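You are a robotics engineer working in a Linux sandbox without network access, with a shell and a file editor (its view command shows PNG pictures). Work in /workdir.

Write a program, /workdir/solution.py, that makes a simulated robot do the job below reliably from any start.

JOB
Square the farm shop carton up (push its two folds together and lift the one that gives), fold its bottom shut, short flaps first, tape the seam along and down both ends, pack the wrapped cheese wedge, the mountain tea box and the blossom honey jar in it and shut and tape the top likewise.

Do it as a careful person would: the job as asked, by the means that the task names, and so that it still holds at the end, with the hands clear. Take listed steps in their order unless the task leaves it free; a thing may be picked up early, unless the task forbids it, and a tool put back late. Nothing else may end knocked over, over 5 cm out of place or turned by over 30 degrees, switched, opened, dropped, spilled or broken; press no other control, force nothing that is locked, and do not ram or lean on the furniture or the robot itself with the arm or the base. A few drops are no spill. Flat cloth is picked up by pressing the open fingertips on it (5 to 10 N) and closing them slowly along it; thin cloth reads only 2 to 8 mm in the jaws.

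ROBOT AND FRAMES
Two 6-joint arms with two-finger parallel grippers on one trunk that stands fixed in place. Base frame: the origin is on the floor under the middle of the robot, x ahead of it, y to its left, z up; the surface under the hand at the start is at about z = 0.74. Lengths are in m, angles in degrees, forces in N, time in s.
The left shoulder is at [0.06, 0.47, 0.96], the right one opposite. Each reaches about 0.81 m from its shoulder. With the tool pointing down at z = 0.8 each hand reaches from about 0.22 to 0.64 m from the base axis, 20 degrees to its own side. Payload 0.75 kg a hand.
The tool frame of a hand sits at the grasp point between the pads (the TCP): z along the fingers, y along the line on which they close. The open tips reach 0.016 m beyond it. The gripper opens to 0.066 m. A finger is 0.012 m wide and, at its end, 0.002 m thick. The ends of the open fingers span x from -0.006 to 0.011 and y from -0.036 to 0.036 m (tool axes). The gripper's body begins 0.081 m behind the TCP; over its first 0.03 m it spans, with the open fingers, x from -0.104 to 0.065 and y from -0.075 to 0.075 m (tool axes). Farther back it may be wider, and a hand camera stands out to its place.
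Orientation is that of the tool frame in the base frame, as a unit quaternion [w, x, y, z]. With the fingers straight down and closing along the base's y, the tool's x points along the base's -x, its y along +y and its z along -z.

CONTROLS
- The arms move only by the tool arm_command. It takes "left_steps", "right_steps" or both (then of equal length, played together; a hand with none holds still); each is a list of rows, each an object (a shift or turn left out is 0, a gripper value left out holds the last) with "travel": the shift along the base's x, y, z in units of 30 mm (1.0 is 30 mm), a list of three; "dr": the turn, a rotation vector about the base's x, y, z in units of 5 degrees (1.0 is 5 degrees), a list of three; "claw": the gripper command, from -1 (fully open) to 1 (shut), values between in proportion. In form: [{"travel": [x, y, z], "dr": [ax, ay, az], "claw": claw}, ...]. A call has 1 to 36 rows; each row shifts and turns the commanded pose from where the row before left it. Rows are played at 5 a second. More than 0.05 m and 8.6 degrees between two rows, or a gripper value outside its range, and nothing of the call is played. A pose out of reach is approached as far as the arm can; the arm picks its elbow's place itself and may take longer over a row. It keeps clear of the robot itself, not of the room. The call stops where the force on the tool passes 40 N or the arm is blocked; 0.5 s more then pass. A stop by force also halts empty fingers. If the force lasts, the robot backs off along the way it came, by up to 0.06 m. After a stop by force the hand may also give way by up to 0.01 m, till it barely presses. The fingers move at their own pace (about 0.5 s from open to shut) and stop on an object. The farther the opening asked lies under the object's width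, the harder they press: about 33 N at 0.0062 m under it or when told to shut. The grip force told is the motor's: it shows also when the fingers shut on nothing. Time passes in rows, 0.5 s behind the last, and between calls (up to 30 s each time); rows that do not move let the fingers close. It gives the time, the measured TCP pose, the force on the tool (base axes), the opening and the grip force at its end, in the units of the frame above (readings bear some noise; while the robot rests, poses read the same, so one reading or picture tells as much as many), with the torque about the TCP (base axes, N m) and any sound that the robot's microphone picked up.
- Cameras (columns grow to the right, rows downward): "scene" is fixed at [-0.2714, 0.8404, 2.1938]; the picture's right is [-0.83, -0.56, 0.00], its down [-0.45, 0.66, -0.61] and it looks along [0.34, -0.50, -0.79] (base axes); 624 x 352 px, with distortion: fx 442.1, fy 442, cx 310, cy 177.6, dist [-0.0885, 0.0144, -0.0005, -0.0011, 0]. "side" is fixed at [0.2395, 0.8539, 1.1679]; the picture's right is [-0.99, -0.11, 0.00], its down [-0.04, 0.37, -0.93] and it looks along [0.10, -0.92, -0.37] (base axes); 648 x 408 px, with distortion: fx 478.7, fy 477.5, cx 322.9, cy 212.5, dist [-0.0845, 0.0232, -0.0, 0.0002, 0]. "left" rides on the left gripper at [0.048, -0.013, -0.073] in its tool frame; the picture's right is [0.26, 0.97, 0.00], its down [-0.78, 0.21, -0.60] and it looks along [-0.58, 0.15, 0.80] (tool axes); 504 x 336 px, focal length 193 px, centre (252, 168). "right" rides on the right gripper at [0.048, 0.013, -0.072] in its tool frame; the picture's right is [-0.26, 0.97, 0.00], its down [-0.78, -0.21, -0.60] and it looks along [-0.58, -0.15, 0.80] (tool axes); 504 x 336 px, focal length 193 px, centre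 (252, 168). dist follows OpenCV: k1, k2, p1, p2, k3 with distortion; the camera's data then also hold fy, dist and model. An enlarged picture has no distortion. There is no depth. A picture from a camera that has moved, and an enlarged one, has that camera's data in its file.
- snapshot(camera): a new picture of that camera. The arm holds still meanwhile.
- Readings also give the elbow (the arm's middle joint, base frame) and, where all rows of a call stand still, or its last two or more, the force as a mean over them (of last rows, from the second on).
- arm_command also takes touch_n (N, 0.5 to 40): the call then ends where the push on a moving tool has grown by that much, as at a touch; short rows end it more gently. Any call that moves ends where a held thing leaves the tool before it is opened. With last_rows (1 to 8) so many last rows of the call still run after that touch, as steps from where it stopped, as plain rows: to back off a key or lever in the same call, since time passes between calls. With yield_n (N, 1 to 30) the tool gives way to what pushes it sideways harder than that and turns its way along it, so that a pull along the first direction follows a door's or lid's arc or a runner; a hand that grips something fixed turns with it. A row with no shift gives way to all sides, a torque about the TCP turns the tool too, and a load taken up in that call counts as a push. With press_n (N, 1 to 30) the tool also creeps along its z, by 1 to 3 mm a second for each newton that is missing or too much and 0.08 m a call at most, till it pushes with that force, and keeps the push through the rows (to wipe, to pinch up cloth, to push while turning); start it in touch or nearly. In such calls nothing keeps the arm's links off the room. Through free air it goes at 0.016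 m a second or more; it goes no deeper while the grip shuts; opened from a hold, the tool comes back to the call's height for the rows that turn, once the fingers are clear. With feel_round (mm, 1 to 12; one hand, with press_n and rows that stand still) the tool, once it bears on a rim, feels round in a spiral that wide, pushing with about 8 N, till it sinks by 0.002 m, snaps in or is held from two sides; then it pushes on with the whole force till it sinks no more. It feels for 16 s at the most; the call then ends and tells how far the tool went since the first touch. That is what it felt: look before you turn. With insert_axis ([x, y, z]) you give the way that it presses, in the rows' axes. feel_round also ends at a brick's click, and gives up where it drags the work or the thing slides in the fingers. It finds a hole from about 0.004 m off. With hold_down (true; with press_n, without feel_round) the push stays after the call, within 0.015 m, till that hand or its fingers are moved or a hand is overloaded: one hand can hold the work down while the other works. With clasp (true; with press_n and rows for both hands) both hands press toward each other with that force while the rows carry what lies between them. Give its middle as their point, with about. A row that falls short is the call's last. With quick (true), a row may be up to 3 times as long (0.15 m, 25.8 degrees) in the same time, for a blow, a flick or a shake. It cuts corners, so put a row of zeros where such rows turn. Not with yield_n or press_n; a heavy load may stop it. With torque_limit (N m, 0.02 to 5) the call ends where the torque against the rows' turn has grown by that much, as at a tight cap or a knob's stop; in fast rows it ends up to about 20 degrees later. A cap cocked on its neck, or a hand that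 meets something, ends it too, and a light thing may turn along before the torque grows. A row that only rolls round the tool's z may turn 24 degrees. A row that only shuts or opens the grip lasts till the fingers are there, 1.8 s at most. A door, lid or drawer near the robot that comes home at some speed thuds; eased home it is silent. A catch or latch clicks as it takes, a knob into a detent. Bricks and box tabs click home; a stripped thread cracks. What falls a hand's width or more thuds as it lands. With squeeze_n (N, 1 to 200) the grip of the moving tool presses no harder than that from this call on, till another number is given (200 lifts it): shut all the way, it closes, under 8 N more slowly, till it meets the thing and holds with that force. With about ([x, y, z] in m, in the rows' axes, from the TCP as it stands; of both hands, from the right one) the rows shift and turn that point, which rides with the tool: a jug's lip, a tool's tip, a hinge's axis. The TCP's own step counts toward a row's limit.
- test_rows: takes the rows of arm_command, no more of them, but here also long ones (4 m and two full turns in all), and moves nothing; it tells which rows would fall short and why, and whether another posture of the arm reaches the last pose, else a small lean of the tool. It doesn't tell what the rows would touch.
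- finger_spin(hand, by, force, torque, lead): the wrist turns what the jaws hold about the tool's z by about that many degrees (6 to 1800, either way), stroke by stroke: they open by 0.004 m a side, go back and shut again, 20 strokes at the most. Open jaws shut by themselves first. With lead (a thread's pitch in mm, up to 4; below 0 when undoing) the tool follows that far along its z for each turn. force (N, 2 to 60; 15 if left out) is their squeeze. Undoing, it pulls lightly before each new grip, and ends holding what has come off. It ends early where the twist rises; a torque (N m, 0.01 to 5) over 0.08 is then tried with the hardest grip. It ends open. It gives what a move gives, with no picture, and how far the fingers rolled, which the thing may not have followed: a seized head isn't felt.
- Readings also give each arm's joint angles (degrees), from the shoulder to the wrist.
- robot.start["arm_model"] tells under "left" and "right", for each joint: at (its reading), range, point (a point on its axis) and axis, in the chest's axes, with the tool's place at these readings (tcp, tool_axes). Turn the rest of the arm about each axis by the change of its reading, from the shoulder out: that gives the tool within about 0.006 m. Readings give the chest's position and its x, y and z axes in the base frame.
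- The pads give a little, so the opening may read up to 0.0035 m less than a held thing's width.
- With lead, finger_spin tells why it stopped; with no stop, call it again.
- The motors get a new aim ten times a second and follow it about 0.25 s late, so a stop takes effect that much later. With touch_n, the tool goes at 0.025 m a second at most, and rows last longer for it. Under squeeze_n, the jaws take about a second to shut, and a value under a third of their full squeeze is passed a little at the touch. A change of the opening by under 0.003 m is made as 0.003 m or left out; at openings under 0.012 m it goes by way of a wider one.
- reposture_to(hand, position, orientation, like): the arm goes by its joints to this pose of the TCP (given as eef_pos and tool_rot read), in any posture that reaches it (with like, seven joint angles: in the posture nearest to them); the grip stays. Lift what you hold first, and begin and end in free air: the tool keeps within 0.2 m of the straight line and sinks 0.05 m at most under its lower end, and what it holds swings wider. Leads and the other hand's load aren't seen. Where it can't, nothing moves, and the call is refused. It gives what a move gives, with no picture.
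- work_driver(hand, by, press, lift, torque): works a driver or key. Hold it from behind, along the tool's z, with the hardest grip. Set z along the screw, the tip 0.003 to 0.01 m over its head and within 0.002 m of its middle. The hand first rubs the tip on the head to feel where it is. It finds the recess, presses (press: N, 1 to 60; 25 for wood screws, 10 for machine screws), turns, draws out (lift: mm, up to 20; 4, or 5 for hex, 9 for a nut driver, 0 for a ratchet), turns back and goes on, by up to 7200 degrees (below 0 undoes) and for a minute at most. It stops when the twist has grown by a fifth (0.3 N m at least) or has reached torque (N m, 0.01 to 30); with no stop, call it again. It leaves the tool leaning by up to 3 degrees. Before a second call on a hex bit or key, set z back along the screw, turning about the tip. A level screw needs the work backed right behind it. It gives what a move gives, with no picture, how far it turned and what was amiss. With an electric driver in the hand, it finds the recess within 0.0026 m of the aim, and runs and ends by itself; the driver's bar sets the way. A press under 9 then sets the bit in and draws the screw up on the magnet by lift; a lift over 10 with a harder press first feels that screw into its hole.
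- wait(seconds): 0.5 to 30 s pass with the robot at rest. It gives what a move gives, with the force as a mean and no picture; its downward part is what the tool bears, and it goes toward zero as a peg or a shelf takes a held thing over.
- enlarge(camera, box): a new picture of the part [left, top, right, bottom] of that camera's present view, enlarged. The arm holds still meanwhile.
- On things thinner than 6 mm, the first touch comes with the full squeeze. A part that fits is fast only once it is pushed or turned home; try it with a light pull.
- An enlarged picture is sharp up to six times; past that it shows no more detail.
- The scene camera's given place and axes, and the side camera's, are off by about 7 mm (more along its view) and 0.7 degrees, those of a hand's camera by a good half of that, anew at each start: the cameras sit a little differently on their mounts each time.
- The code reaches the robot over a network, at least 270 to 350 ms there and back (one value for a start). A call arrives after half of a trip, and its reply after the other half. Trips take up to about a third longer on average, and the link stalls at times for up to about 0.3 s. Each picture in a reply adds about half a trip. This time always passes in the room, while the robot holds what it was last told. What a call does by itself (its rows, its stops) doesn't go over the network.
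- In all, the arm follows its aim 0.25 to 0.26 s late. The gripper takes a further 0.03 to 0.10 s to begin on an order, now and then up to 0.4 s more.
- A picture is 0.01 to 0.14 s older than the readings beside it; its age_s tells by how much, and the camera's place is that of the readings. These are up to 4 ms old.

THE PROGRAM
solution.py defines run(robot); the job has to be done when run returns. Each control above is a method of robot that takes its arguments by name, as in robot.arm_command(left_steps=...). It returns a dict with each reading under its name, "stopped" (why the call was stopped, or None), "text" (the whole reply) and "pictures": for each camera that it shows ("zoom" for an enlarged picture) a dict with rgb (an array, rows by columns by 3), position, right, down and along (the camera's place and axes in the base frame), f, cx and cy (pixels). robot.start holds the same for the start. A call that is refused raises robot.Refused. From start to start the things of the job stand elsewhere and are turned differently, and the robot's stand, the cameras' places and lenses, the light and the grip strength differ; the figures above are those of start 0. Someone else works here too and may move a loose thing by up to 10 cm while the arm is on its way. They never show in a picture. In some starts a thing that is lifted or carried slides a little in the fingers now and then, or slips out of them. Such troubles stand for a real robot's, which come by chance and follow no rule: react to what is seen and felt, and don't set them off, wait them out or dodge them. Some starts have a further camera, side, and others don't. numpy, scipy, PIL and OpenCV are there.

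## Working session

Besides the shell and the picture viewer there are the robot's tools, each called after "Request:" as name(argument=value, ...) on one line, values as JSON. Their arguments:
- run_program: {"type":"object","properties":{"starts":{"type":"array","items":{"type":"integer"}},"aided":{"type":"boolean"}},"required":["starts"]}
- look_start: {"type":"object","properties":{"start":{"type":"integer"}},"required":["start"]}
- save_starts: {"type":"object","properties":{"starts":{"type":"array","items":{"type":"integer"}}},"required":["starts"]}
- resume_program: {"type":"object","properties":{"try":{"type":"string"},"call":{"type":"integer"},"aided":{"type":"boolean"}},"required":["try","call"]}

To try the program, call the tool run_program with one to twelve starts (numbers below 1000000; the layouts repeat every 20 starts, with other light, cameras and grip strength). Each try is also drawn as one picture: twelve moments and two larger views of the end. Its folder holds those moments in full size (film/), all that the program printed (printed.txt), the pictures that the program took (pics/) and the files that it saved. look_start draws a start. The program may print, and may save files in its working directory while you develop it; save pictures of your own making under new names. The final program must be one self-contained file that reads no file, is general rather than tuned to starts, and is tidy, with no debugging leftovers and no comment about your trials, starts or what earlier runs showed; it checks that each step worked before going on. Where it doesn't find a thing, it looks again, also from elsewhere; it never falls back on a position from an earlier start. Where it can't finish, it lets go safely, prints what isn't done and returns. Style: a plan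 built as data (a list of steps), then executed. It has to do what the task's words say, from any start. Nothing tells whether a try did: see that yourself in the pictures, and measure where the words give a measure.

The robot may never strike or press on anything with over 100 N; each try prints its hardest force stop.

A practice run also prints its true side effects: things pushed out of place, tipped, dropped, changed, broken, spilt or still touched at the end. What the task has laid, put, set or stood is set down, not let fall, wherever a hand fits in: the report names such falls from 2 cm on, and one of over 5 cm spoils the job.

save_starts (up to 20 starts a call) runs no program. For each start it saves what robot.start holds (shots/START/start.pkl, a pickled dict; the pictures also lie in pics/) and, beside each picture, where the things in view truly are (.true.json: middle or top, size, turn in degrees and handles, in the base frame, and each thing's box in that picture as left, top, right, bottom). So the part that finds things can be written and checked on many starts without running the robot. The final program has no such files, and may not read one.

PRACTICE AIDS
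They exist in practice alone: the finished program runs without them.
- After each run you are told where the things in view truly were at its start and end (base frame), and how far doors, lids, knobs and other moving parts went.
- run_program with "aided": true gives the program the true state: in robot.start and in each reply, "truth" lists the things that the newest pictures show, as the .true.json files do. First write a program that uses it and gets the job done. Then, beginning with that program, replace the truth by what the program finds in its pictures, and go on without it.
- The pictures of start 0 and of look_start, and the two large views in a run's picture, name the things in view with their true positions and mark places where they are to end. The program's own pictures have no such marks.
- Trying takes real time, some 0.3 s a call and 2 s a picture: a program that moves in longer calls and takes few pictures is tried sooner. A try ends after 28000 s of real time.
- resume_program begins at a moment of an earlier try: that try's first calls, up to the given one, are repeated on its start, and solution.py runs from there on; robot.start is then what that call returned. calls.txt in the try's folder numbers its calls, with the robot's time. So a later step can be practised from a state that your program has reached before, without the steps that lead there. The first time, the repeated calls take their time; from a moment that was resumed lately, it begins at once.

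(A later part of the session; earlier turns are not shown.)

```bash
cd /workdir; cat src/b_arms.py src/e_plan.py
```

```text
# ---------------------------------------------------------------------------------------------
# Moving the arms
# ---------------------------------------------------------------------------------------------

JOINT_PLAY = vec(0.16, 0.56, 0.48, 0.19, 0.24, 0.18)    # degrees by which a joint trails its order
JOINT_SAG = vec(0, 0.09, 0.07, 0.5, 0.4, 1.0)           # degrees per N m of the arm's own weight
JOINT_GIVE = vec(0.45, 0.2, 0.2, 0.6, 0.55, 0.8)        # degrees per N m of a load or a push
ROWS_PER_CALL = 36

# An arm's errors: its joints' offsets, its base's tilt and shift, its camera's turn and shift.
OFFSETS, BASE_TILT, BASE_SHIFT = slice(0, 6), slice(6, 8), slice(8, 11)
CAMERA_TURN, CAMERA_SHIFT = slice(11, 14), slice(14, 17)
ERROR_SPREAD = np.r_[2, 0.5, 0.5, 3, 3, 3, [0.25] * 2, [0.003] * 3, [0.35] * 3, [0.003] * 3]


def true_pose(side, joints, errors):
    tool, tilt = forward(side, joints + errors[OFFSETS]), turn([*errors[BASE_TILT], 0])
    return Pose(SHOULDER[side] + errors[BASE_SHIFT] + tilt @ (tool.p - SHOULDER[side]), tilt @ tool.R)


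def true_joints(side, pose, errors):
    back = turn([*errors[BASE_TILT], 0]).T
    return inverse(side, Pose(SHOULDER[side] + back @ (pose.p - SHOULDER[side] - errors[BASE_SHIFT]),
                              back @ pose.R))


def joint_torques(side, q, forces):
    """The torque on each joint from (point, force, number of joints that carry it) entries."""
    _, points, axes = chain(side, q)
    torques = np.zeros(6)
    for point, force, carried_by in forces:
        torques[:carried_by] += (axes * np.cross(point - points, force)).sum(1)[:carried_by]
    return torques


def own_weight(side, q):
    pose, (shoulder, _, elbow, wrist, _, _), _ = chain(side, q)
    masses = [(0.3 * shoulder + 0.7 * elbow, 0.8, 2), (0.65 * elbow + 0.35 * wrist, 0.32, 3),
              (0.2 * elbow + 0.8 * wrist, 0.41, 4), (pose.place([0, 0, -0.16]), 0.12, 5),
              (pose.place([-0.02, 0, -0.09]), 0.6, 6)]
    return joint_torques(side, q, [(at, -9.81 * mass * Z, n) for at, mass, n in masses])


class Arm:
    """One arm: turns true poses into orders, allowing for its joints' offsets, play and give."""

    def __init__(self, side, start):
        self.side = side
        self.errors = np.zeros_like(ERROR_SPREAD)
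        self.load = (0.0, TIP)          # mass in the hand, and where it acts
        self.contact = TIP              # where pushes act
        self.take_reading(start)
        self.restart()
        self.order = forward(side, self.joints - JOINT_SAG * own_weight(side, self.joints))
        self.camera = mounting(self, start["pictures"][side])

    def take_reading(self, reply):
        side = self.side
        w, x, y, z = reply[side + "_tool_rot"]
        self.read = Pose(vec(*reply[side + "_eef_pos"]), Rotation.from_quat([x, y, z, w]).as_matrix())
        self.joints = np.delete(vec(*reply[side + "_joint angles"]), 2) * JOINT_SIGN[side]
        self.opening = reply[side + "_grip_width"]

    def restart(self):
        """After a stop the robot takes the pose that it has reached as its order."""
        self.order, self.aim = self.read, self.pose
        self.drag, self.trim = np.zeros(6), np.zeros(6)

    @property
    def pose(self):
        return true_pose(self.side, self.joints, self.errors)

    @property
    def lag(self):
        """How far the tool is from where it was sent."""
        return self.pose.p - self.aim.p

    def correct(self, share):
        error = np.r_[self.lag, turn_of(self.pose.R @ self.aim.R.T)]
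        if norm(error[:3]) < 0.04:
            self.trim -= share * error

    def row_to(self, target):
        """The row that takes the tool to a nearby true pose."""
        side = self.side
        before, q = true_joints(side, self.aim, self.errors), true_joints(side, target, self.errors)
        if q is None:
            raise Failed(f"a pose is out of the {side} arm's reach")
        if before is not None:
            self.drag = np.clip(self.drag + wrap(q - before) / 0.3, -1, 1)
        mass, middle = self.load
        effort = joint_torques(side, q, [(target.place(self.contact), target.push, 6),
                                         (target.place(middle), 9.81 * mass * Z, 6)])
        wanted = forward(side, q - self.errors[OFFSETS] + JOINT_PLAY * self.drag
                         - JOINT_SAG * own_weight(side, q) + JOINT_GIVE * effort)
        shift = wanted.p + self.trim[:3] - self.order.p
        spin = turn_of(turn(self.trim[3:]) @ wanted.R @ self.order.R.T)
        shift *= min(1, 0.049 / (norm(shift) + 1e-9))
        spin *= min(1, 8.5 / (norm(spin) + 1e-9))
        self.order, self.aim = Pose(self.order.p + shift, turn(spin) @ self.order.R), target
        row = {"travel": (shift / 0.03).tolist(), "dr": (spin / 5).tolist()}
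        if target.opening is not None:
            row["claw"] = claw(target.opening)
        return row


def mounting(arm, picture):
    """The pose of a hand's camera in its tool frame."""
    tool = forward(arm.side, arm.joints)
    axes = Rotation.from_matrix(np.array([picture[key] for key in ("right", "down", "along")]).T)
    return Pose(tool.R.T @ (picture["position"] - tool.p), tool.R.T @ axes.as_matrix())


def claw(opening):
    return float(np.clip(1 - 2 * opening / WIDE, -1, 1))


def between(a, b, share):
    return Pose(a.p + (b.p - a.p) * share, turn(turn_of(b.R @ a.R.T) * share) @ a.R, b.opening,
                a.push + (b.push - a.push) * share)


class Rig:
    """Both arms and the robot's controls."""

    def __init__(self, robot):
        self.robot = robot
        self.arms = {side: Arm(side, robot.start) for side in SIDES}
        self.heard = ""

    def __getitem__(self, side):
        return self.arms[side]

    def send(self, control, **arguments):
        """Calls a control; returns whether it ran to its end."""
        try:
            reply = getattr(self.robot, control)(**arguments)
        except self.robot.Refused as refusal:
            raise Failed(f"the robot refused a call: {refusal}")
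        for arm in self.arms.values():
            arm.take_reading(reply)
        self.heard += reply["text"].partition("heard")[2].partition("\n")[0]
        return not reply["stopped"] and "out of reach" not in reply["text"]

    def move(self, *ways, step=0.03, swing=7, rest=0, free=0.5, must=True):
        """Moves in straight lines through waypoints, each a dict of poses by side.

        step and swing limit each row, and rest adds rows that stand still. free is the share of
        the remaining error that later moves make up for: 0 where a hand touches something.
        Returns whether the move ran to its end; with must, a stop is a failure.
        """
        last = {side: self[side].aim for way in ways for side in way}
        rows = []
        for way in ways:
            count = max(1, *(int(np.ceil(max(norm(pose.p - last[side].p) / step,
                                             norm(turn_of(pose.R @ last[side].R.T)) / swing) - 1e-6))
                             for side, pose in way.items()))
            rows += [{side: between(last[side], way.get(side, last[side]), k / count) for side in last}
                     for k in range(1, count + 1)]
            last.update(way)
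        if any(true_joints(side, pose, self[side].errors) is None for row in rows for side, pose in row.items()):
            raise Failed("a move leads out of the arms' reach")
        rows += [last] * rest
        for first in range(0, len(rows), ROWS_PER_CALL):
            steps = {side + "_steps": [self[side].row_to(row[side])
                                       for row in rows[first:first + ROWS_PER_CALL]] for side in last}
            if not self.send("arm_command", **steps):
                for side in last:
                    self[side].restart()
                if must:
                    raise Failed("an arm was stopped on its way")
                return False
        for side in last:
            self[side].correct(free)
        return True

    def travel(self, targets, above=0.0, free=0.5):
        """Swings by the joints to far poses, with the hands no lower than at either end of the way.

        Each hand first rises to the height `above`, and comes down from there at the end.
        """
        starts = {side: self[side].aim for side in targets}
        high = [{side: raised(side, pose, above) for side, pose in end.items()} for end in (starts, targets)]
        ends = {side: [inverse(side, end[side]) for end in high] for side in targets}
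        if any(q is None for pair in ends.values() for q in pair):
            raise Failed("a pose is out of the arms' reach")
        count = int(max(np.abs(b - a).max() for a, b in ends.values()) / 5) + 1
        ways = [{side: pose.but(opening=None, push=np.zeros(3)) for side, pose in high[0].items()}]
        for k in range(1, count + 1):
            ways.append({})
            for side, (a, b) in ends.items():
                pose = forward(side, a + (b - a) * k / count)
                floor = min(lowest(end[side]) for end in high)
                ways[-1][side] = raised(side, pose.but(opening=targets[side].opening), floor)
        ways += [{side: between(high[1][side], pose, k / 10) for side, pose in targets.items()}
                 for k in range(1, 10) if any(high[1][side].p[2] > pose.p[2] + 0.1 for side, pose in targets.items())]
        self.move(*ways, targets, step=0.03, swing=8, rest=2, free=free)

    def grip(self, side, opening, squeeze=200):
        """Sets the opening, waits for the fingers and returns the opening that they reached."""
        rows = [{"claw": claw(opening)}] + [{}] * (2 if opening else 6)
        for _ in range(3):
            if self.send("arm_command", **{side + "_steps": rows}, squeeze_n=squeeze):
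                break
            self[side].restart()
        return self[side].opening

    def wait(self, seconds):
        self.send("wait", seconds=seconds)

    def look(self, side):
        return View(self[side], self.robot.snapshot(camera=side)["pictures"][side])




# ---------------------------------------------------------------------------------------------
# The plan
# ---------------------------------------------------------------------------------------------

@dataclass
class Step:
    name: str
    action: callable
    back: int = 0               # after a failure, the work is taken up so many steps earlier


def shutting(end, fold_long_flaps):
    return [Step("have the carton at the work place", place_carton),
            Step(f"fold the {end}'s long flaps", fold_long_flaps, back=1),
            Step("take the tape gun", take_gun, back=2),
            Step(f"tape the {end}'s far end", tape_far_end, back=3),
            Step(f"tape the {end}'s seam and near end", tape_near_end, back=4),
            Step("put the tape gun back", return_gun, back=-1),
            Step("check the tape gun's place", check_gun),
            Step(f"check the {end}'s tape", check_tape, back=7)]


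PLAN = [
    Step("find the flat carton and calibrate the arms", calibrate_arms),
    Step("set the goods aside", make_room),
    Step("slide the flat carton between the arms", centre_carton),
    Step("square the carton up", square_carton, back=1),
    Step("stand it bottom up", stand_bottom_up),
    Step("fold the bottom's short flaps", fold_bottom_short_flaps),
    Step("turn the seam toward the robot", turn_to_work_place),
    *shutting("bottom", fold_both_long_flaps),
    Step("turn the carton upright", turn_upright),
    Step("spread the top's long flaps", spread_long_flaps),
    Step("pack the cheese wedge", partial(pack, thing=CHEESE, along=0.062, roll=20)),
    Step("pack the tea box", partial(pack, thing=TEA, along=-0.062, roll=-20)),
    Step("pack the honey jar", partial(pack, thing=JAR, along=0, roll=0)),
    Step("fold the top's short flaps", fold_top_short_flaps),
    *shutting("top", fold_top_long_flaps)]
TRIES = 3                       # of any one step


def make_safe(job):
    """Lifts the hands clear, and puts back what one of them still holds."""
    rig, held = job.rig, job.held
    if held and rig[held.side].opening < held.thing.grip_width / 2:
        let_go(job)
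    for side, arm in rig.arms.items():
        if not (job.held and held.side == side):
            rig.grip(side, max(arm.opening, 0.02))
    drawn = {side: arm.aim.but(opening=None, push=np.zeros(3)).back(0.03) for side, arm in rig.arms.items()}
    rig.move(drawn, {side: raised(side, pose + Z * 0.08, 0.96) for side, pose in drawn.items()}, step=0.012, free=0)
    if job.held:
        rig.travel({side: PARK[side] for side in SIDES if side != held.side}, above=ALOFT)
        if held.thing is GUN:
            return_gun(job)
        else:
            set_down(job, held.taken_from)
    rig.travel(PARK, above=ALOFT)


def run(robot):
    job, number, failures = Job(robot), 0, [0] * len(PLAN)
    while number < len(PLAN):
        step = PLAN[number]
        try:
            step.action(job)
            number += 1
            continue
        except Failed as failure:
            print(f"Could not {step.name}: {failure}.")
        failures[number] += 1
        for _ in range(TRIES):
            try:
                make_safe(job)
                look_again(job)
                break
            except Failed as failure:
                print(f"Could not clear the hands and look again: {failure}.")
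        if job.held or failures[number] == TRIES:
            print("Not done: " + "; ".join(step.name for step in PLAN[number:]) + ".")
            return
        number -= step.back
    print("The carton is packed and taped.")
```

```bash
cd /workdir; cat src/d4_flaps.py; cat st.sh tp.sh lg.sh
```

```text
# ---------------------------------------------------------------------------------------------
# Steps: the flaps, and packing
# ---------------------------------------------------------------------------------------------

# The fingertips' way over a short flap: inward from its wall, up from its hinge, and their lean.
# The flaps spring back by over a third, so they are pushed far down into the carton.
BOTTOM_TUCK = [(-0.04, 0.08, 30), (-0.012, 0.06, 30), (0.012, 0.058, 30), (0.03, 0.052, 30), (0.05, 0.025, 25),
               (0.052, 0.003, 20), (0.043, -0.024, 15), (0.03, -0.038, 8), (0.02, -0.04, 0), (0.014, -0.04, -6)]
TOP_TUCK = [(-0.025, 0.11, 30), (-0.018, 0.06, 28), (0.01, 0.058, 25), (0.03, 0.052, 22), (0.05, 0.025, 18),
            (0.052, 0.003, 14), (0.046, -0.018, 10), (0.04, -0.03, 8), (0.032, -0.036, 6), (0.028, -0.039, 6)]

# A long flap's angle, and for each hand the distance from the hinge, the lean across the seam,
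# the place along the seam and the lean along it.
CLOSING = vec((-60, 0.06, 35, 0, 0, 0.06, 45, 0, 0),
              (25, 0.064, 35, 0, 0, 0.064, 35, 0, 0),
              (60, 0.058, 35, 0, 0, 0.055, 38, 0, 0),
              (75, 0.056, 33, -0.02, 10, 0.05, 40, 0.02, 0),
              (90, 0.055, 25, -0.045, 20, 0.05, 40, 0.045, 0))
STRADDLE = 0.04                 # the left hand's opening, with a fingertip on either long flap


def fold_short_flaps(job, way, ends, hand):
    """Folds both short flaps at once, so that their pushes cancel, and lets the creases set."""
    def hands(inward, up, lean):
        return {side: job.carton @ tips_at((end * (END - inward), 0, SHORT_HINGE + up), hand(end, lean), opening=0)
                for side, end in ends.items()}

    rig = job.rig
    rig.travel(hands(*way[0]), above=job.carton.p[2] + LONG_HINGE + FLAP + 0.015)
    rig.move(hands(*way[1]), rest=2)
    rig.move(*(hands(*stop) for stop in way[2:]), step=0.006, rest=2, free=0)
    rig.wait(15)
    depth = max(rig[side].pose.place(TIP)[2] for side in SIDES) - job.carton.p[2] - SHORT_HINGE
    rig.move(*(hands(*stop) for stop in way[-2:4:-1]), hands(0.045, 0.04, way[4][2]), hands(0.02, 0.1, 28),
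             step=0.012, free=0)
    if depth > -0.012:
        raise Failed("the short flaps would not go down")


def fold_bottom_short_flaps(job):
    fold_short_flaps(job, BOTTOM_TUCK, {"left": 1, "right": -1}, lambda end, lean: leaning(90 + 90 * end, lean, -90))
    measure_carton(job, (0, 95, 0, 95))


def fold_top_short_flaps(job):
    place_carton(job)
    fold_short_flaps(job, TOP_TUCK, {"left": -1, "right": 1}, lambda end, lean: leaning(90 * end, lean, 90 - 90 * end))
    measure_carton(job, (job.flaps[0], 80, job.flaps[2], 80))


def by_long_flap(side, angle, radius, face=1):
    """Where fingertips touch a long flap's outer face, or its inner one, in the carton's frame."""
    return vec(0, SIDES[side] * (FLANK - BOARD / 2 - radius * sin(angle) + face * 0.005 * cos(angle)),
               LONG_HINGE + radius * cos(angle) + face * 0.003 * sin(angle))


def closing(job, side, angle, aside=0.0):
    """The pose in which a hand has pushed its long flap to an angle, at least so far along the seam."""
    columns = CLOSING.T[1:5] if side == "left" else CLOSING.T[5:]
    radius, lean, along, slant = (np.interp(angle, CLOSING[:, 0], column) for column in columns)
    point = by_long_flap(side, angle, radius) - X * SIDES[side] * max(abs(along), aside)
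    if side == "left":
        return job.carton @ tips_at(point, rx(-lean) @ leaning(0, slant, 180 + max(50 - angle, 0) * 0.3),
                                    TIP - Y * STRADDLE / 2, opening=STRADDLE)
    return job.carton @ tips_at(point, leaning(90, lean, 90), opening=0)


def take_over_flaps(job):
    """The left hand sets a fingertip on each long flap, which frees the right hand."""
    def straddle(lean, along, slant, press):
        return job.carton @ tips_at((along, STRADDLE / 2, LONG_HINGE), rx(-lean) @ leaning(0, slant, 180),
                                    TIP - Y * STRADDLE / 2, push=Z * -press)

    rig, right = job.rig, closing(job, "right", 90, 0.06)
    rig.move({"left": straddle(12, -0.06, 25, 2), "right": right}, {"left": straddle(0, -0.07, 30, 8)},
             step=0.006, swing=4, rest=2, free=0)
    rig.move({"right": right + Z * 0.02}, {"right": right.back(0.09) + Z * 0.03}, step=0.02)
    if rig["left"].lag[2] > 0.014:
        raise Failed("the long flaps would not shut")
    measure_carton(job, (90, 90, 90, 90), sides=["right"])


def fold_both_long_flaps(job):
    """Folds both long flaps at once, so that their pushes cancel."""
    rig = job.rig
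    start = {side: closing(job, side, min(job.flaps[1 + s], 0) - 14) for side, s in SIDES.items()}
    rig.travel({side: pose.back(0.05) for side, pose in start.items()}, above=ALOFT)
    rig.move(start, step=0.015, rest=2)
    rig.move(*({side: closing(job, side, angle) for side in SIDES} for angle in (10, 25, 45, 60, 75, 90)),
             step=0.006, swing=4, rest=1, free=0)
    take_over_flaps(job)


def fold_top_long_flaps(job):
    """The goods keep the top's short flaps from taking a full set, so the left hand holds them
    down till the right long flap covers them; then it folds its own."""
    def holder(height, lean):
        return job.carton @ tips_at((0, 0.035, LONG_HINGE + height), leaning(-90, lean, 90), opening=WIDE)

    def sweep(side, first, last, aside=0.0):
        angles = np.linspace(first, last, int(abs(last - first) / 15) + 2)
        rig.move(*({side: closing(job, side, angle, aside)} for angle in angles), step=0.006, swing=4, rest=1, free=0)

    if job.flaps[2] > 35:
        fold_both_long_flaps(job)
        return
    rig = job.rig
    start = {side: min(job.flaps[1 + s], 0) - 17 for side, s in SIDES.items()}
    rig.travel({"left": holder(0.09, 12), "right": closing(job, "right", start["right"]).back(0.06)}, above=0.93)
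    rig.move({"left": holder(0.03, 8), "right": closing(job, "right", start["right"])}, step=0.015, rest=2)
    rig.move({"left": holder(-0.033, 8)}, step=0.006, rest=1, free=0)
    sweep("right", start["right"], 56)
    rig.move({"left": holder(0.02, 10)}, {"left": holder(0.1, 20) + job.carton.R @ Y * 0.03}, step=0.012, free=0)
    rig.travel({"left": closing(job, "left", start["left"], 0.04).back(0.06)}, above=0.93)
    sweep("right", 56, 90)
    rig.move({"left": closing(job, "left", start["left"], 0.04)}, step=0.015, rest=2)
    sweep("left", start["left"], 90, 0.04)
    take_over_flaps(job)


def spread_long_flaps(job):
    """Bends the top's long flaps outward, to let a hand into the carton."""
    def hands(angle, radius):
        return {side: job.carton @ tips_at(by_long_flap(side, angle, radius, -1), leaning(-90 * s, 15, 90 * s),
                                           opening=WIDE) for side, s in SIDES.items()}

    rig = job.rig
    for _ in range(2):
        place_carton(job)
        inward = max(job.flaps[0], job.flaps[2], 0)
        rig.travel(hands(inward + 5, 0.11), above=0.94)
        rig.move(hands(inward + 10, 0.1), hands(inward + 15, 0.06), rest=2)
        rig.move(*(hands(angle, 0.055) for angle in (-10, -30, -50, -65, -75)), step=0.006, rest=4, free=0)
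        rig.move(*(hands(angle, 0.055) for angle in (-50, -30, -5)), hands(-5, 0.12), step=0.012, free=0)
        measure_carton(job, (-33, 0, -33, 0))
        if max(job.flaps[0], job.flaps[2]) < -15:
            return
    raise Failed("the top's long flaps would not stay spread")


def is_packed(job, thing):
    """Whether more of a thing's colour shows in the carton than before it was first fetched."""
    views = measure_carton(job)
    opening = job.carton.place(block([-LENGTH / 2, LENGTH / 2], [-WIDTH / 2, WIDTH / 2], [LONG_HINGE]))
    pixels = sum((view.evidence(thing.parts[0][0])[view.cover([opening])] > 0).sum() for view in views)
    return pixels > job.colour_inside.setdefault(thing, pixels) + 200


def pack(job, thing, along, roll):
    """Sets one of the goods down across the carton. Near its ends the hand rolls to clear the flaps."""
    rig = job.rig
    if is_packed(job, thing):
        return
    place_carton(job)
    if thing not in job.places:
        find(job, thing)
    for _ in range(5):
        set_aside(job, [thing])
        grip = packing_grip(job, thing, job.places[thing])
        if lift_good(job, "left", thing, grip):
            break
    else:
        raise Failed(f"the {thing.name} could not be picked up")
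    rig.move({"left": raised("left", rig["left"].aim, headroom(job))})
    floor = vec(along, -0.003, BOARD * 2 - LONG_HINGE)
    across = rz(-90 - heading(-grip.R[:, 0]))
    lowered = Pose(floor + Z * thing.room[1] * abs(sin(roll)), ry(-roll) @ across)

    def hand(height):
        way = vec(-along * np.clip(height * 2.7, 0, 0.42), 0, height)
        return raised("left", job.carton @ (lowered + way) @ in_hand.inverted, 0)

    in_hand = job.held.pose
    rig.travel({"left": hand(0.18)}, above=0.95)
    measure_held(job)
    in_hand = job.held.pose
    if norm(turn_of(in_hand.R @ grip.R)) > 15:
        raise Failed(f"the {thing.name} has turned in the fingers")
    rig.move({"left": hand(0.08)}, {"left": hand(0.02)}, step=0.012, rest=1)
    rig.move({"left": hand(0)}, step=0.005, rest=2, free=0)
    let_go(job)
    rig.move({"left": hand(0.015).back(0.02)}, {"left": hand(0.08)}, {"left": hand(0.18)}, step=0.015, free=0)
    if not is_packed(job, thing):
        raise Failed(f"the {thing.name} is not in the carton")
#!/bin/bash
for d in runs/$1_*; do echo "$(basename $d): $(grep '^==' $d/log.txt | tail -1)"; grep -h "FAILED\|Error\|TEXT [^N]\|thud" $d/log.txt | cut -c1-${W:-190}; done
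#!/bin/bash
# tp.sh RUN_start FROM TO : log without move lines
W=${W:-130} ./lg.sh $1 ${2:-7} ${3:-30} "TEXT None\|search\|^ c[0-9]* [lr] " 
#!/bin/bash
# lg.sh RUN_start STEP_FROM [STEP_TO] [grep -v pattern]
f=$(ls -d runs/$1)/log.txt; awk -v a=$2 -v b=${3:-$2} '/^== /{k=$2} k>=a&&k<=b' $f | grep -v "${4:-^zzzz}" | grep -v '^  File\|^    [a-z]\|^Trace\|^ *[~^]' | sed 's/  */ /g; s/\[ /[/g; s/ \]/]/g; s/\b0\././g;' | cut -c1-${W:-200}
```

```bash
cd /workdir; cat src/d5_tape.py
```

```text
# ---------------------------------------------------------------------------------------------
# Steps: the tape gun
# ---------------------------------------------------------------------------------------------

DROOP = 42                      # the gun's head sinks by this much, till its tail bears on the hand
FLEX = 7                        # degrees by which it gives in the fingers, per N m
NOSE = 0.196                    # from the grip to where the head rests on the table
SKID = 0.014                    # the head slides forward as the handle is laid down
HEAD_WEIGHT = 3                 # as if it hung at the roller
WALL = END + ROLLER_RADIUS      # where the roller touches an end wall
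FLAP_TOP = LONG_HINGE + BOARD / 2
FACINGS = (-90, 0, 90)          # of the near wall, the top and the far wall; on these the gun has:
LEAN = (22, 22, 5)              # a lean onto the roller's right end
TOE_IN = (-8, 5, 3)             # a turn about their normal
LANE = (0.004, 0.013, 0.009)    # an aim to the left of the seam
LIFTED = 2 * ROLLER_RADIUS      # at this height it has no lean, lest it slide off its tail
WALL_RIPS, SEAM_RIPS = 3, 12    # so often the roll is heard along an end wall, and along the seam
SHIFTS = (-0.012, 0.012, -0.024, 0.024)                     # across the seam, where the tape won't stick
SWUNG_OUT = Pose(vec(0.37, -0.45, 1.1), rz(199) @ DOWN)     # between these the gun is swung round
SWUNG_IN = Pose(SWUNG_OUT.p, rz(90) @ DOWN)


def take_gun(job):
    """Lifts the gun's handle in a light grip while its head stays down, and then grips it hard."""
    rig, arm = job.rig, job.rig["right"]
    rig.travel({"right": PARK["right"]}, above=ALOFT)
    find(job, GUN)
    for _ in range(5):
        fitting = (grip for grip in grips(GUN, (0, -10)) if can_hold(job, "right", GUN, job.places[GUN], grip))
        job.gun_grip = next(fitting, None)
        if job.gun_grip is None:
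            raise Failed("the tape gun is out of the right hand's reach")
        if pick_up(job, "right", GUN, job.gun_grip, 10, 0.9):
            break
    else:
        raise Failed("the tape gun could not be picked up")
    if job.gun_home is None or job.gun_left is not None and norm((job.held.taken_from - job.gun_left)[:2]) > 0.02:
        job.gun_home = job.held.taken_from
    job.gun_left = None
    arm.load = (0.15, np.zeros(3))
    rig.move(*({"right": pose} for pose in gun_lift(job, job.held.taken_from)[1:]), step=0.012, rest=2, free=0)
    rig.grip("right", 0)
    arm.load = (0.25, vec(0.04, 0, 0.05))
    rig.travel({"right": SWUNG_OUT}, above=0.97, free=0)
    job.held.pose = gun_in_hand(0, 0, 0)


def gun_in_hand(x, y, z):
    """The gun's pose in the hand for a shift of the grip: the farther out, the more it droops."""
    return Pose(vec(0.01 + x, y, z), ry(-DROOP - 370 * z)) @ grips(GUN, [0])[0].inverted


def measure_gun(job):
    x, _, z = fit_held(job, [("red", HANDLE)], gun_in_hand, [(0, 0, 0), (0, 0, 0.012)], (0.01, 0.0015, 0.005))
    job.held.pose = gun_in_hand(x, 0, z)
    job.rig["right"].contact = job.held.pose.place(ROLLER)


def gun_lift(job, place):
    """The hand's way up from the gun lying at a place, leaving the gun's head where it is."""
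    pose = table_frame(place) @ job.gun_grip.but(opening=None)
    return [pose + NOSE * (pose.R[:, 0] * (1 - cos(angle)) + Z * sin(angle)) for angle in np.linspace(0, DROOP + 10, 5)]


def return_gun(job):
    rig = job.rig
    rest, *lower, top = gun_lift(job, job.gun_home - rz(job.gun_home[2]) @ X * SKID)
    for pose in (SWUNG_IN, SWUNG_OUT)[norm(turn_of(rig["right"].aim.R @ rest.R.T)) < 60:]:
        rig.travel({"right": pose}, free=0)
    rig.travel({"right": top}, above=0.97, free=0)
    rig.move(*({"right": pose} for pose in lower[::-1]), step=0.015, free=0)
    rig["right"].load, rig["right"].contact = (0.0, TIP), TIP
    rig.move({"right": rest + Z * 0.0015}, step=0.008, rest=2, free=0)
    let_go(job)
    rig.move({"right": hover(rest)}, rest=1)


def check_gun(job):
    """Looks whether the gun lies where it was, and sets it right if it does not."""
    for _ in range(3):
        find(job, GUN)
        off = job.places[GUN] - job.gun_home
        if norm(off[:2]) < 0.03 and abs(wrap(off[2])) < 15:
            job.gun_left = job.places[GUN]
            return
        take_gun(job)
        return_gun(job)
    raise Failed("the tape gun is not back in its place")


def gun_at(job, along, height, pitch, force=(0, 0, 0)):
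    """The right hand's waypoint for the roller's middle at a place along the seam and a height over
    the flaps, the handle raised by pitch and the roller pressing with a force. Lean and toe-in keep
    the gun's tail against the hand. The lean goes with the nudge across the seam, as both make up
    for a misjudged droop, and it is less where the wrist would straighten."""
    facing = np.sign(along) * np.interp(height, (0, ROLLER_RADIUS), (90, 0))
    most, toe_in, lane = (np.interp(facing, FACINGS, values) for values in (LEAN, TOE_IN, LANE))
    most = np.interp(height, (ROLLER_RADIUS, LIFTED), (most + 150 * job.nudge[1], 0))
    ahead, _, normal = ry(facing).T
    middle, push = vec(along, lane, FLAP_TOP + height) + job.nudge, job.carton.R @ force
    hands = []
    for lean in np.arange(min(most, 4), most + 0.5):
        roller = job.carton @ Pose(middle + normal * ROLLER_HALF * sin(lean),
                                   turn(-toe_in * normal) @ turn(lean * ahead) @ ry(pitch) @ rx(90))
        hand = roller @ (job.held.pose.inverted + -ROLLER)
        flex = turn(FLEX * np.cross(roller.p - hand.p, push + Z * HEAD_WEIGHT))
        hand = Pose(hand.p, flex @ hand.R, push=push)
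        joints = true_joints("right", hand, job.rig["right"].errors)
        if hands and joints is not None and joints[4] - job.rig["right"].errors[4] < 14:
            break
        hands.append(hand)
    return {"right": hands[-1]}


def roll(job, *stations, step=0.004):
    """Moves the gun, and returns what the tape was heard to do: "rip" as it comes off the roll,
    "snap" as it parts."""
    job.rig.heard = ""
    job.rig.move(*(gun_at(job, *station) for station in stations), step=step, swing=step * 500, rest=2, free=0)
    sounds = re.findall("rip|snap", job.rig.heard)
    job.sounds += sounds
    job.stuck |= "rip" in sounds and len(stations[-1]) > 3
    return sounds


def gun_lag(job):
    return job.rig["right"].lag @ job.carton.R


def pressing(station, share):
    return *station[:3], station[3] * share


def lift_roller(job, station):
    along, height, pitch, force = station
    roll(job, (along - 0.012 * np.sign(force[0]), height - 0.012 * np.sign(force[2]), pitch), step=0.008)


def set_roller(job, station, onward=None):
    """Presses the roller on, and returns the sounds. Just past an edge, it feels its way onward or
    back till it neither slips off that edge nor tears the tape by leaving a gap."""
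    gap = False
    for _ in range(7):
        lift_roller(job, station)
        sounds = roll(job, pressing(station, 0), station, step=0.008)
        if onward is None:
            return sounds
        slipped = gun_lag(job) @ station[3] > 0.013 * norm(station[3])
        gap = not slipped and ("snap" in sounds or gap and not sounds)
        if not slipped and not gap:
            return sounds
        lift_roller(job, station)
        job.nudge += 0.005 * onward * (1 if slipped else -1)
    raise Failed("the roller would not stay on the carton")


def trials(job):
    """Yields the factor for the roller's force, for one try after another. Where the tape has
    stuck it tries again harder, and else it shifts the aim across the seam."""
    lane, shifts, share = job.nudge[1], list(SHIFTS), 1
    for attempt in range(10):
        job.stuck = False
        yield share
        if job.stuck and (attempt == 0 or job.nudge[1] != lane):
            lane, shifts, share = job.nudge[1], list(SHIFTS), 1.2
            continue
        shifts = [shift for shift in shifts if abs(lane + shift) < 0.035]
        if not shifts:
            break
        job.nudge[1], share = lane + shifts.pop(0), 1.15
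    raise Failed("the tape would not stick")


def tape_wall(job, stations, onward=None):
    """Rolls up or down an end wall till enough tape has come off the roll in one piece, and returns
    the station where it has. If it only began too late, it begins again from farther back."""
    for share in trials(job):
        for _ in range(2):
            sounds, heard = set_roller(job, pressing(stations[0], share), onward), 0
            for at, station in enumerate(stations[1:], 1):
                news = roll(job, pressing(station, share))
                sounds, heard = sounds + news, at if news else heard
                if sounds[-WALL_RIPS:] == ["rip"] * WALL_RIPS:
                    return station
                if at - heard > 4 or station[1] + job.nudge[2] + gun_lag(job)[2] > -0.012 and onward is None:
                    break
            lift_roller(job, station)
            if not heard or at - heard > 3:
                break
            job.nudge[2] += 0.005 * np.sign(stations[0][1] - stations[1][1])


def tape_seam(job, stations, onward=None):
    """Rolls along the seam to the last station or the seam's end, and returns where the tape was
    last heard. Where it falls silent or tears, the roller goes back there for another try."""
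    heard = 0
    for share in trials(job):
        first = max(heard - 1, 0)
        set_roller(job, pressing(stations[first], share), None if first else onward)
        level, patience = -np.inf, 0.048
        for at, station in list(enumerate(stations))[first + 1:]:
            along, sounds = station[0], roll(job, pressing(station, share))
            if "snap" in sounds:
                break
            if sounds:
                heard, patience = at, 0.034
            level = max(level, gun_lag(job)[2]) if along < -0.085 else -np.inf
            silence, dropped = stations[heard][0] - along, gun_lag(job)[2] < level - 0.0035
            whole = job.sounds[-WALL_RIPS - SEAM_RIPS:] == ["rip"] * (WALL_RIPS + SEAM_RIPS)
            at_end = sounds and along < (-0.098 if whole else -0.106)
            if (at_end or dropped or station is stations[-1]) and silence < 0.03:
                return stations[heard][0]
            if dropped or silence > patience:
                break
        lift_roller(job, station)


def cut_tape(job, last):
    """Tips the gun over its roller till the blade meets the wall and the tape is heard to snap."""
    roll(job, (-WALL, last[1] + 0.006, last[2], X * 2))
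    job.nudge[2] = 0
    for height, pitch in itertools.product((-0.048, -0.038), (45, 51, 57, 63)):
        if roll(job, (-WALL, height, pitch, X * (3 if pitch < 50 else 4)))[-1:] == ["snap"]:
            return
    raise Failed("the tape was not cut")


def tape_far_end(job):
    """The handle stands steeply here, to clear the left hand."""
    rig, job.nudge, job.sounds = job.rig, np.zeros(3), []
    rig.travel({"right": SWUNG_IN}, free=0)
    rig.travel(gun_at(job, WALL + 0.015, LIFTED, 66), free=0)
    measure_gun(job)
    rig.move(gun_at(job, WALL + 0.015, -0.045, 76), step=0.012, rest=2)
    tape_wall(job, [(WALL, height, 76, X * -9) for height in np.arange(-0.045, 0.017, 0.007)])
    job.nudge[[0, 2]] = -0.01, 0        # the push has left the gun tipped in the fingers
    roll(job, (WALL + 0.008, -0.005, 76), (WALL, LIFTED, 74))
    seam = [(along, ROLLER_RADIUS, 72, Z * -10) for along in np.arange(0.091, 0.02, -0.007)]
    job.taped_to = tape_seam(job, seam, -X) + job.nudge[0]
    job.nudge[0] = 0


def tape_near_end(job):
    """The left hand makes way while the roller holds the flaps, and then steadies the far end."""
    rig = job.rig
    pitches = (15, 15) if job.carton.p[2] > UPRIGHT else (24, 39)       # to clear the platform

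    def seam(first, last, spacing):
        return [(along, ROLLER_RADIUS, np.interp(along, (-0.11, 0.04), (35, 46)), Z * -10)
                for along in np.arange(first, last, -spacing)]

    left = rig["left"].aim.but(push=np.zeros(3))
    rig.move({"left": left.back(0.025)}, {"left": left + job.carton.R @ vec(-0.01, 0.15, 0.05)}, step=0.015, free=0)
    roll(job, *((0.025, LIFTED, pitch) for pitch in range(72, 45, -5)), step=0.008)
    job.taped_to = tape_seam(job, seam(job.taped_to + 0.018, -0.07, 0.007))
    hold = job.carton @ tips_at((0.08, 0.012, FLAP_TOP), leaning(-70, 35, -160), opening=0.03)
    rig.travel({"left": hold + job.carton.R @ vec(0, 0.12, 0.07)}, free=0)
    rig.move({"left": hold + Z * 0.05}, {"left": hold + Z * 0.01}, rest=2)
    rig.move({"left": hold.but(push=Z * -14)}, step=0.003, rest=2, free=0)
    last = tape_seam(job, seam(job.taped_to, -0.16, 0.004))
    roll(job, (last, LIFTED, 35), (-WALL - 0.025, LIFTED, 35), step=0.014)
    rig.move({"left": hold.but(push=job.carton.R @ vec(-3, 0, -14))}, rest=1, free=0)
    job.nudge[0] = -0.004
    wall = [(-WALL, height, np.interp(height, (-0.06, -0.02), pitches[::-1]), X * 7)
            for height in np.arange(-0.016, -0.07, -0.007)]
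    cut_tape(job, tape_wall(job, wall, -Z))
    rig.move(gun_at(job, -WALL - 0.025, -0.03, 50), gun_at(job, -WALL - 0.03, 0.04, 50), step=0.01, free=0)
    rig.move({"left": hold + Z * 0.06}, step=0.015, free=0)
    rig.travel({"left": PARK["left"]}, above=ALOFT)


def bare_spots(job, side, spots, normal):
    """How many of some spots on a face of the carton are seen to have no tape on them, looking
    just like the card on either side."""
    rig, middle = job.rig, job.carton.place(spots.mean(0))
    clear = job.carton.p[2] + FLAP_TOP + 0.04

    def facing(pose):
        sight = pose.place(rig[side].camera.p) - middle
        return sight @ job.carton.R @ normal / norm(sight)

    poses = viewpoints(rig[side], middle, (0.22, 0.28), clear, (25, 35, 45), 0.1, 0.61)
    best = max(map(facing, poses), default=0)
    if best < 0.2:
        return 0
    rig.travel({side: nearest(side, [pose for pose in poses if facing(pose) > best - 0.08])}, above=clear)
    view = rig.look(side)
    rig.travel({side: PARK[side]}, above=clear)
    pixels = view.project(job.carton.place(spots + vec(0.011, -0.011, 0.045, -0.045)[:, None, None] * Y))
    tones = np.array([sample(view.saturation, pixels), np.log(sample(view.value, pixels) + 1)])
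    in_sight = sample(view.past_fingers.astype(float), pixels).min(0) > 0.9
    return int((in_sight & (np.linalg.norm(tones[:, :2] - tones[:, 2:], axis=0).min(0) < 0.07)).sum())


def check_tape(job):
    measure_carton(job, (90, 90, 90, 90))
    job.rig.travel(PARK, above=ALOFT)
    down = FLAP_TOP - vec(0.015, 0.032, 0.05)
    faces = [("seam", "left", block(np.linspace(-0.1, 0.1, 12), [0], [FLAP_TOP]), Z),
             ("near end", "left", block([-END], [0], down), -X),
             ("far end", "right", block([END], [0], down), X)]
    for name, side, spots, normal in faces:
        if bare_spots(job, side, spots, normal):
            raise Failed(f"the tape has a gap at the {name}")
```

```bash
cd /workdir; cat src/d3_carton.py
```

```text
# ---------------------------------------------------------------------------------------------
# Steps: squaring the carton and turning it
# ---------------------------------------------------------------------------------------------

END, FLANK = 0.113, 0.078               # from the squared carton's middle to its walls' outer faces


def centre_carton(job):
    """Slides the flat carton between the arms with the fingertips on its top."""
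    rig = job.rig

    def pins(place, lift):
        return {side: table_frame(place) @ tips_at((0.02, along, 0.011 + lift),
                                                   rz(-place[2]) @ leaning(-55 * SIDES[side], 18, -20 * SIDES[side]),
                                                   opening=0) for side, along in holds.items()}

    job.places.pop(FLAT_CARTON, None)
    depth = 0.002
    for _ in range(7):
        place = job.lying[:3]
        if norm((place - SQUARING_PLACE)[:2]) < 0.012 and abs(place[2]) < 4 or job.lying[3] > 15:
            return
        holds = {"left": 0.12, "right": -0.1}
        if not reachable("left", pins(place, 0)["left"], pins(place, 0.05)["left"]):
            holds = {"right": 0.12}
        rig.travel({**PARK, **pins(place, 0.05)}, above=CARRYING)
        rig.move(pins(place, 0.012), rest=2)
        path = [place + (SQUARING_PLACE - place) * (min(2 * share, 1), share, share) for share in np.linspace(0, 1, 7)]
        pressed = [{side: pose.but(push=Z * -4) for side, pose in pins(stop, -depth).items()} for stop in path]
        if not rig.move(*pressed, step=0.008, rest=2, free=0, must=False):
            depth -= 0.006
        rig.move({side: rig[side].aim.but(push=np.zeros(3)) + Z * 0.05 for side in holds}, step=0.015, free=0)
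        measure_lying(job)
        if norm(job.lying[:2] - place[:2]) < 0.006:
            depth += 0.003
    raise Failed("the flat carton could not be brought between the arms")


def square_carton(job):
    """Pushes the folds together and lifts the right one, which gives. The walls are bent well past
    square, since they spring back."""
    rig = job.rig

    def stop(out, height, lean=24):
        return frame @ tips_at((0, LENGTH + out, height), leaning(-90, lean, 90), vec(0.008, 0, 0.016), opening=WIDE)

    def lifter(y, height):
        return frame @ tips_at((0, y, height), leaning(90, 12, 0), vec(0.0025, -WIDE / 2, 0.016), opening=WIDE)

    def arc(angle, out=0.0):
        lead = np.interp(angle, (10, 30, 60, 90, 104), (0.028, 0.008, 0.004, -0.003, -0.006))
        drop = np.interp(angle, (10, 45, 104), (0, 0.012, 0.006))
        return lifter(lead - (WIDTH + out) * cos(angle), 0.003 - drop + (WIDTH + out) * sin(angle))

    def presser(angle, lift, press=4, opening=0.03):
        """The fingertips on the upper wall, since the rear one would wedge in the closing fold."""
        lean = np.interp(angle, (106, 130), (-6, 10))
        point = (0, WIDE - opening / 2 - WIDTH * cos(angle),
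                 2 * BOARD + WIDTH * sin(angle) + abs(sin(lean)) * opening / 2 + lift)
        return {"right": frame @ tips_at(point, leaning(90, lean, 0), opening=opening, push=Z * -press)}

    def both(angle):
        return {"left": stop(0.006, np.interp(angle, (20, 60), (0.0005, 0.007)), np.interp(angle, (20, 80), (24, 38))),
                "right": arc(angle)}

    for attempt in range(4):
        corner = job.lying[3]
        frame = table_frame(job.lying) @ Pose(Y * (WIDTH * cos(corner) - LENGTH) / 2, np.eye(3))
        if corner < 15:
            rig.travel({"left": stop(0.006, 0.06), "right": lifter(-WIDTH - 0.015, 0.06)}, above=CARRYING)
            rig.move({"left": stop(0.006, 0.02), "right": lifter(-WIDTH - 0.01, 0.02)}, rest=2)
            rig.move({"left": stop(0.006, 0.01), "right": lifter(-WIDTH - 0.01, 0.008)}, step=0.005, rest=2)
            rig.move({"left": stop(0.006, 0.0005)}, step=0.005, free=0)
            push = 0.04 + 0.005 * attempt
            rig.move({"right": lifter(push - WIDTH, 0.008)}, step=0.006, rest=1, free=0)
            rig.move({"right": lifter(push - WIDTH, 0.03)}, step=0.005, rest=1, free=0)
            corner = 10
        else:
            rig.travel({"left": stop(0.05, 0.1), "right": arc(corner, 0.04) + frame.R @ Y * -0.02}, above=0.95)
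            rig.move({"left": stop(0.015, 0.008), "right": arc(corner) + frame.R @ Y * -0.02}, step=0.015, rest=2)
            frame = table_frame(SQUARING_PLACE + Y * (WIDTH - LENGTH) / 2)
            rig.move({"left": stop(0.006, 0.008), "right": arc(corner) + Y * -0.01}, step=0.008, free=0)
        rig.move(*(both(angle) for angle in np.r_[corner + 10:100:10, 104]), step=0.01, free=0)
        rig.move(*(presser(104, -0.004, opening=opening) for opening in np.linspace(WIDE, 0.03, 7)), swing=3, free=0)
        rig.move({"left": stop(0.02, 0.015, 38), **presser(106, -0.004)}, {"left": stop(0.14, 0.08)}, free=0)
        rig.move(*(presser(angle, -0.004) for angle in (115, 125, 137)), step=0.008, rest=8, free=0)
        rig.move(*(presser(angle, lift, 0) for angle, lift in ((125, 0.002), (110, 0.006), (95, 0.015), (90, 0.05))),
                 step=0.008, free=0)
        measure_lying(job)
        if job.lying[3] > 80:
            return
    raise Failed("the carton would not open out")


def clasp(middle, yaw, half, roll, offset, tilt=0, twists=(0, 0), force=0):
    """Both hands' poses with their open fingertips on two opposite walls, half apart from the
    middle and rolled about the line between them. Twisted against each other about that line,
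    the hands do not let the carton swivel on one fingertip of each."""
    frame = Pose(middle, rz(yaw) @ ry(-roll))
    spot = TIP - X * 0.0055 * np.clip(tilt / 6, -1, 1)
    return {side: frame @ tips_at(offset + s * half * Y, ry(twist) @ np.array([Z, -s * X, -s * Y]).T @ ry(tilt), spot,
                                  opening=WIDE, push=rz(yaw) @ Y * -s * force)
            for (side, s), twist in zip(SIDES.items(), twists)}


def stand_bottom_up(job):
    """Clasps the lying carton by its short walls and stands it on its top flaps."""
    if job.carton:
        measure_carton(job)
        return
    rig, middle, yaw = job.rig, lying_frame(*job.lying).p, job.lying[2]
    goal, tight = vec(0.39, -0.05, BOTTOM_UP), END - 0.009

    def hands(middle, yaw, half, roll):
        return clasp(middle, yaw, half, roll, vec(0.016, 0, 0.02))

    rig.travel(hands(middle + Z * 0.07, yaw, END + 0.06, 90), above=0.88)
    rig.move(hands(middle, yaw, END + 0.05, 90), hands(middle, yaw, END + 0.012, 90), rest=2)
    rig.move(hands(middle, yaw, END + 0.005, 90), step=0.005, rest=1)
    rig.move(hands(middle, yaw, tight, 90), step=0.004, rest=2, free=0)
    rig.move(hands(middle + Z * 0.03, yaw, tight, 90),
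             *(hands(goal + Z * 0.0435, 0, tight, roll) for roll in range(90, -1, -10)), step=0.015, swing=6, free=0)
    rig.move(hands(goal, 0, tight, 0), hands(goal, 0, END + 0.01, 0), step=0.005, rest=1, free=0)
    rig.move(hands(goal + Z * 0.03, 0, END + 0.07, 0), step=0.015)
    job.carton = Pose(goal, rz(90))
    measure_carton(job)


def turn_to_work_place(job):
    """Pinches the near long flap and turns the carton till its seam points away from the robot."""
    rig = job.rig
    pinch = Pose(vec(0, FLANK - BOARD / 2, LONG_HINGE + 0.02), rz(180) @ DOWN, 0.04)
    start = np.r_[job.carton.p[:2], 120 + wrap(heading(job.carton.R[:, 0]) - 120, 180)]
    goal = WORK_PLACE + Z * (WORK_YAW + 180)
    path = [table_frame(start + (goal - start) * share) @ (pinch + Z * (BOTTOM_UP - TABLE))
            for share in np.linspace(0, 1, 9)]
    rig.travel({"right": path[0] + Z * 0.09}, above=ALOFT)
    rig.move({"right": path[0]}, step=0.02, rest=2)
    if rig.grip("right", 0, 15) > 0.008:
        raise Failed("the carton's flap is not between the fingers")
    rig.move(*({"right": pose.but(opening=None)} for pose in path[1:]), swing=5, rest=2, free=0)
    rig.grip("right", 0.03)
    rig.move({"right": raised("right", path[-1].but(opening=None), ALOFT)}, step=0.02)
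    job.carton = Pose(WORK_PLACE + Z * BOTTOM_UP, rz(WORK_YAW))
    measure_carton(job, (0, 95, 0, 95))


def place_carton(job):
    """If the standing carton has strayed from the work place, slides it back by its long walls."""
    def hands(share, gap, lift=0.0, force=0):
        middle = start.p + (WORK_PLACE - start.p) * (share, share, 0) + Z * lift
        return clasp(middle, yaw + (WORK_YAW - yaw) * share, FLANK + gap, 180, Z * 0.005, 40, (0, 33), force)

    rig = job.rig
    for _ in range(3):
        start, yaw = job.carton, heading(job.carton.R[:, 0])
        if norm((start.p - WORK_PLACE)[:2]) < 0.028 and abs(yaw - WORK_YAW) < 10:
            return
        rig.travel(hands(0, 0.075, 0.06), above=start.p[2] + 0.14)
        rig.move(hands(0, 0.04), hands(0, 0.01), step=0.02, rest=2)
        rig.move(hands(0, 0, force=4), *(hands(share, 0, force=4) for share in np.linspace(0.2, 1, 5)), hands(1, 0.012),
                 step=0.006, swing=3, free=0)
        rig.move(hands(1, 0.04), hands(1, 0.075, 0.06), step=0.02)
        job.carton = Pose(WORK_PLACE + Z * start.p[2], rz(WORK_YAW))
        measure_carton(job)
    raise Failed("the carton could not be brought back to the work place")


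def turning_frame(x, y, yaw, roll):
    """The carton's frame as it rests on its top flaps, on an end or on its bottom."""
    return Pose(vec(x, y, np.interp(roll, (0, 90, 180), (BOTTOM_UP, TABLE + END, UPRIGHT))), rz(yaw) @ ry(-roll))


def measure_turning(job):
    """The half-taped carton's place, and by how much it has been turned over: as far as intended,
    or half way."""
    guesses = [np.r_[job.carton.p[:2], heading(job.carton.R[:, 0]), roll]
               for roll in (0 if job.carton.p[2] > UPRIGHT else 180, 90)]
    *place, roll = fit_carton(watch(job.rig), lambda values: carton_parts(turning_frame(*values), 90, [90] * 4),
                              guesses, (0.03, 0.03, 10, 0.1))
    return *place, round(roll)


def turn_over(job, x, y, yaw, start):
    """Clasps the carton by its long walls, about its centre of mass, and turns it onto its bottom."""
    rig, middle = job.rig, turning_frame(x, y, yaw, start).p
    air, goal = vec(0.37, -0.05, 0.935), WORK_PLACE + Z * (UPRIGHT + 0.002)

    def hands(middle, yaw, gap, roll, tilt, force=0):
        return clasp(middle, yaw, FLANK + gap, roll, Z * -0.011, tilt, (-12, 33), force)

    def held(middle, yaw, roll, tilt):
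        return hands(middle, yaw, -0.001, roll, tilt, 9)

    tilt = -16 * cos(start)
    rig.travel(hands(middle + Z * 0.06, yaw, 0.05, start, tilt * 1.25), above=0.9)
    rig.move(hands(middle, yaw, 0.03, start, tilt), hands(middle, yaw, 0.01, start, tilt), rest=2)
    rig.move(hands(middle, yaw, 0.004, start, tilt), step=0.005, rest=1)
    rig.move(held(middle, yaw, start, tilt), step=0.001, rest=2, free=0)
    rig.move(held(middle + Z * 0.03, yaw, start, tilt * 0.7), *(held(air, 0, roll, 0) for roll in range(start, 181, 10)),
             held(goal + Z * 0.06, WORK_YAW, 180, 18), held(goal + Z * 0.02, WORK_YAW, 180, 18),
             step=0.015, swing=5, free=0)
    job.carton, job.flaps = Pose(WORK_PLACE + Z * UPRIGHT, rz(WORK_YAW)), (0, 0, 0, 0)
    rig.move(held(goal, WORK_YAW, 180, 18), hands(goal, WORK_YAW, 0.012, 180, 18), step=0.004, free=0)
    rig.move(hands(goal + Z * 0.03, WORK_YAW, 0.042, 180, 20), hands(goal + Z * 0.16, WORK_YAW, 0.052, 160, 10),
             step=0.02)


def turn_upright(job):
    for _ in range(4):
        x, y, yaw, roll = measure_turning(job)
        if roll == 180:
            job.carton = Pose(vec(x, y, UPRIGHT), rz(yaw))
            return
        turn_over(job, x, y, yaw, roll)
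    raise Failed("the carton would not turn over")
```

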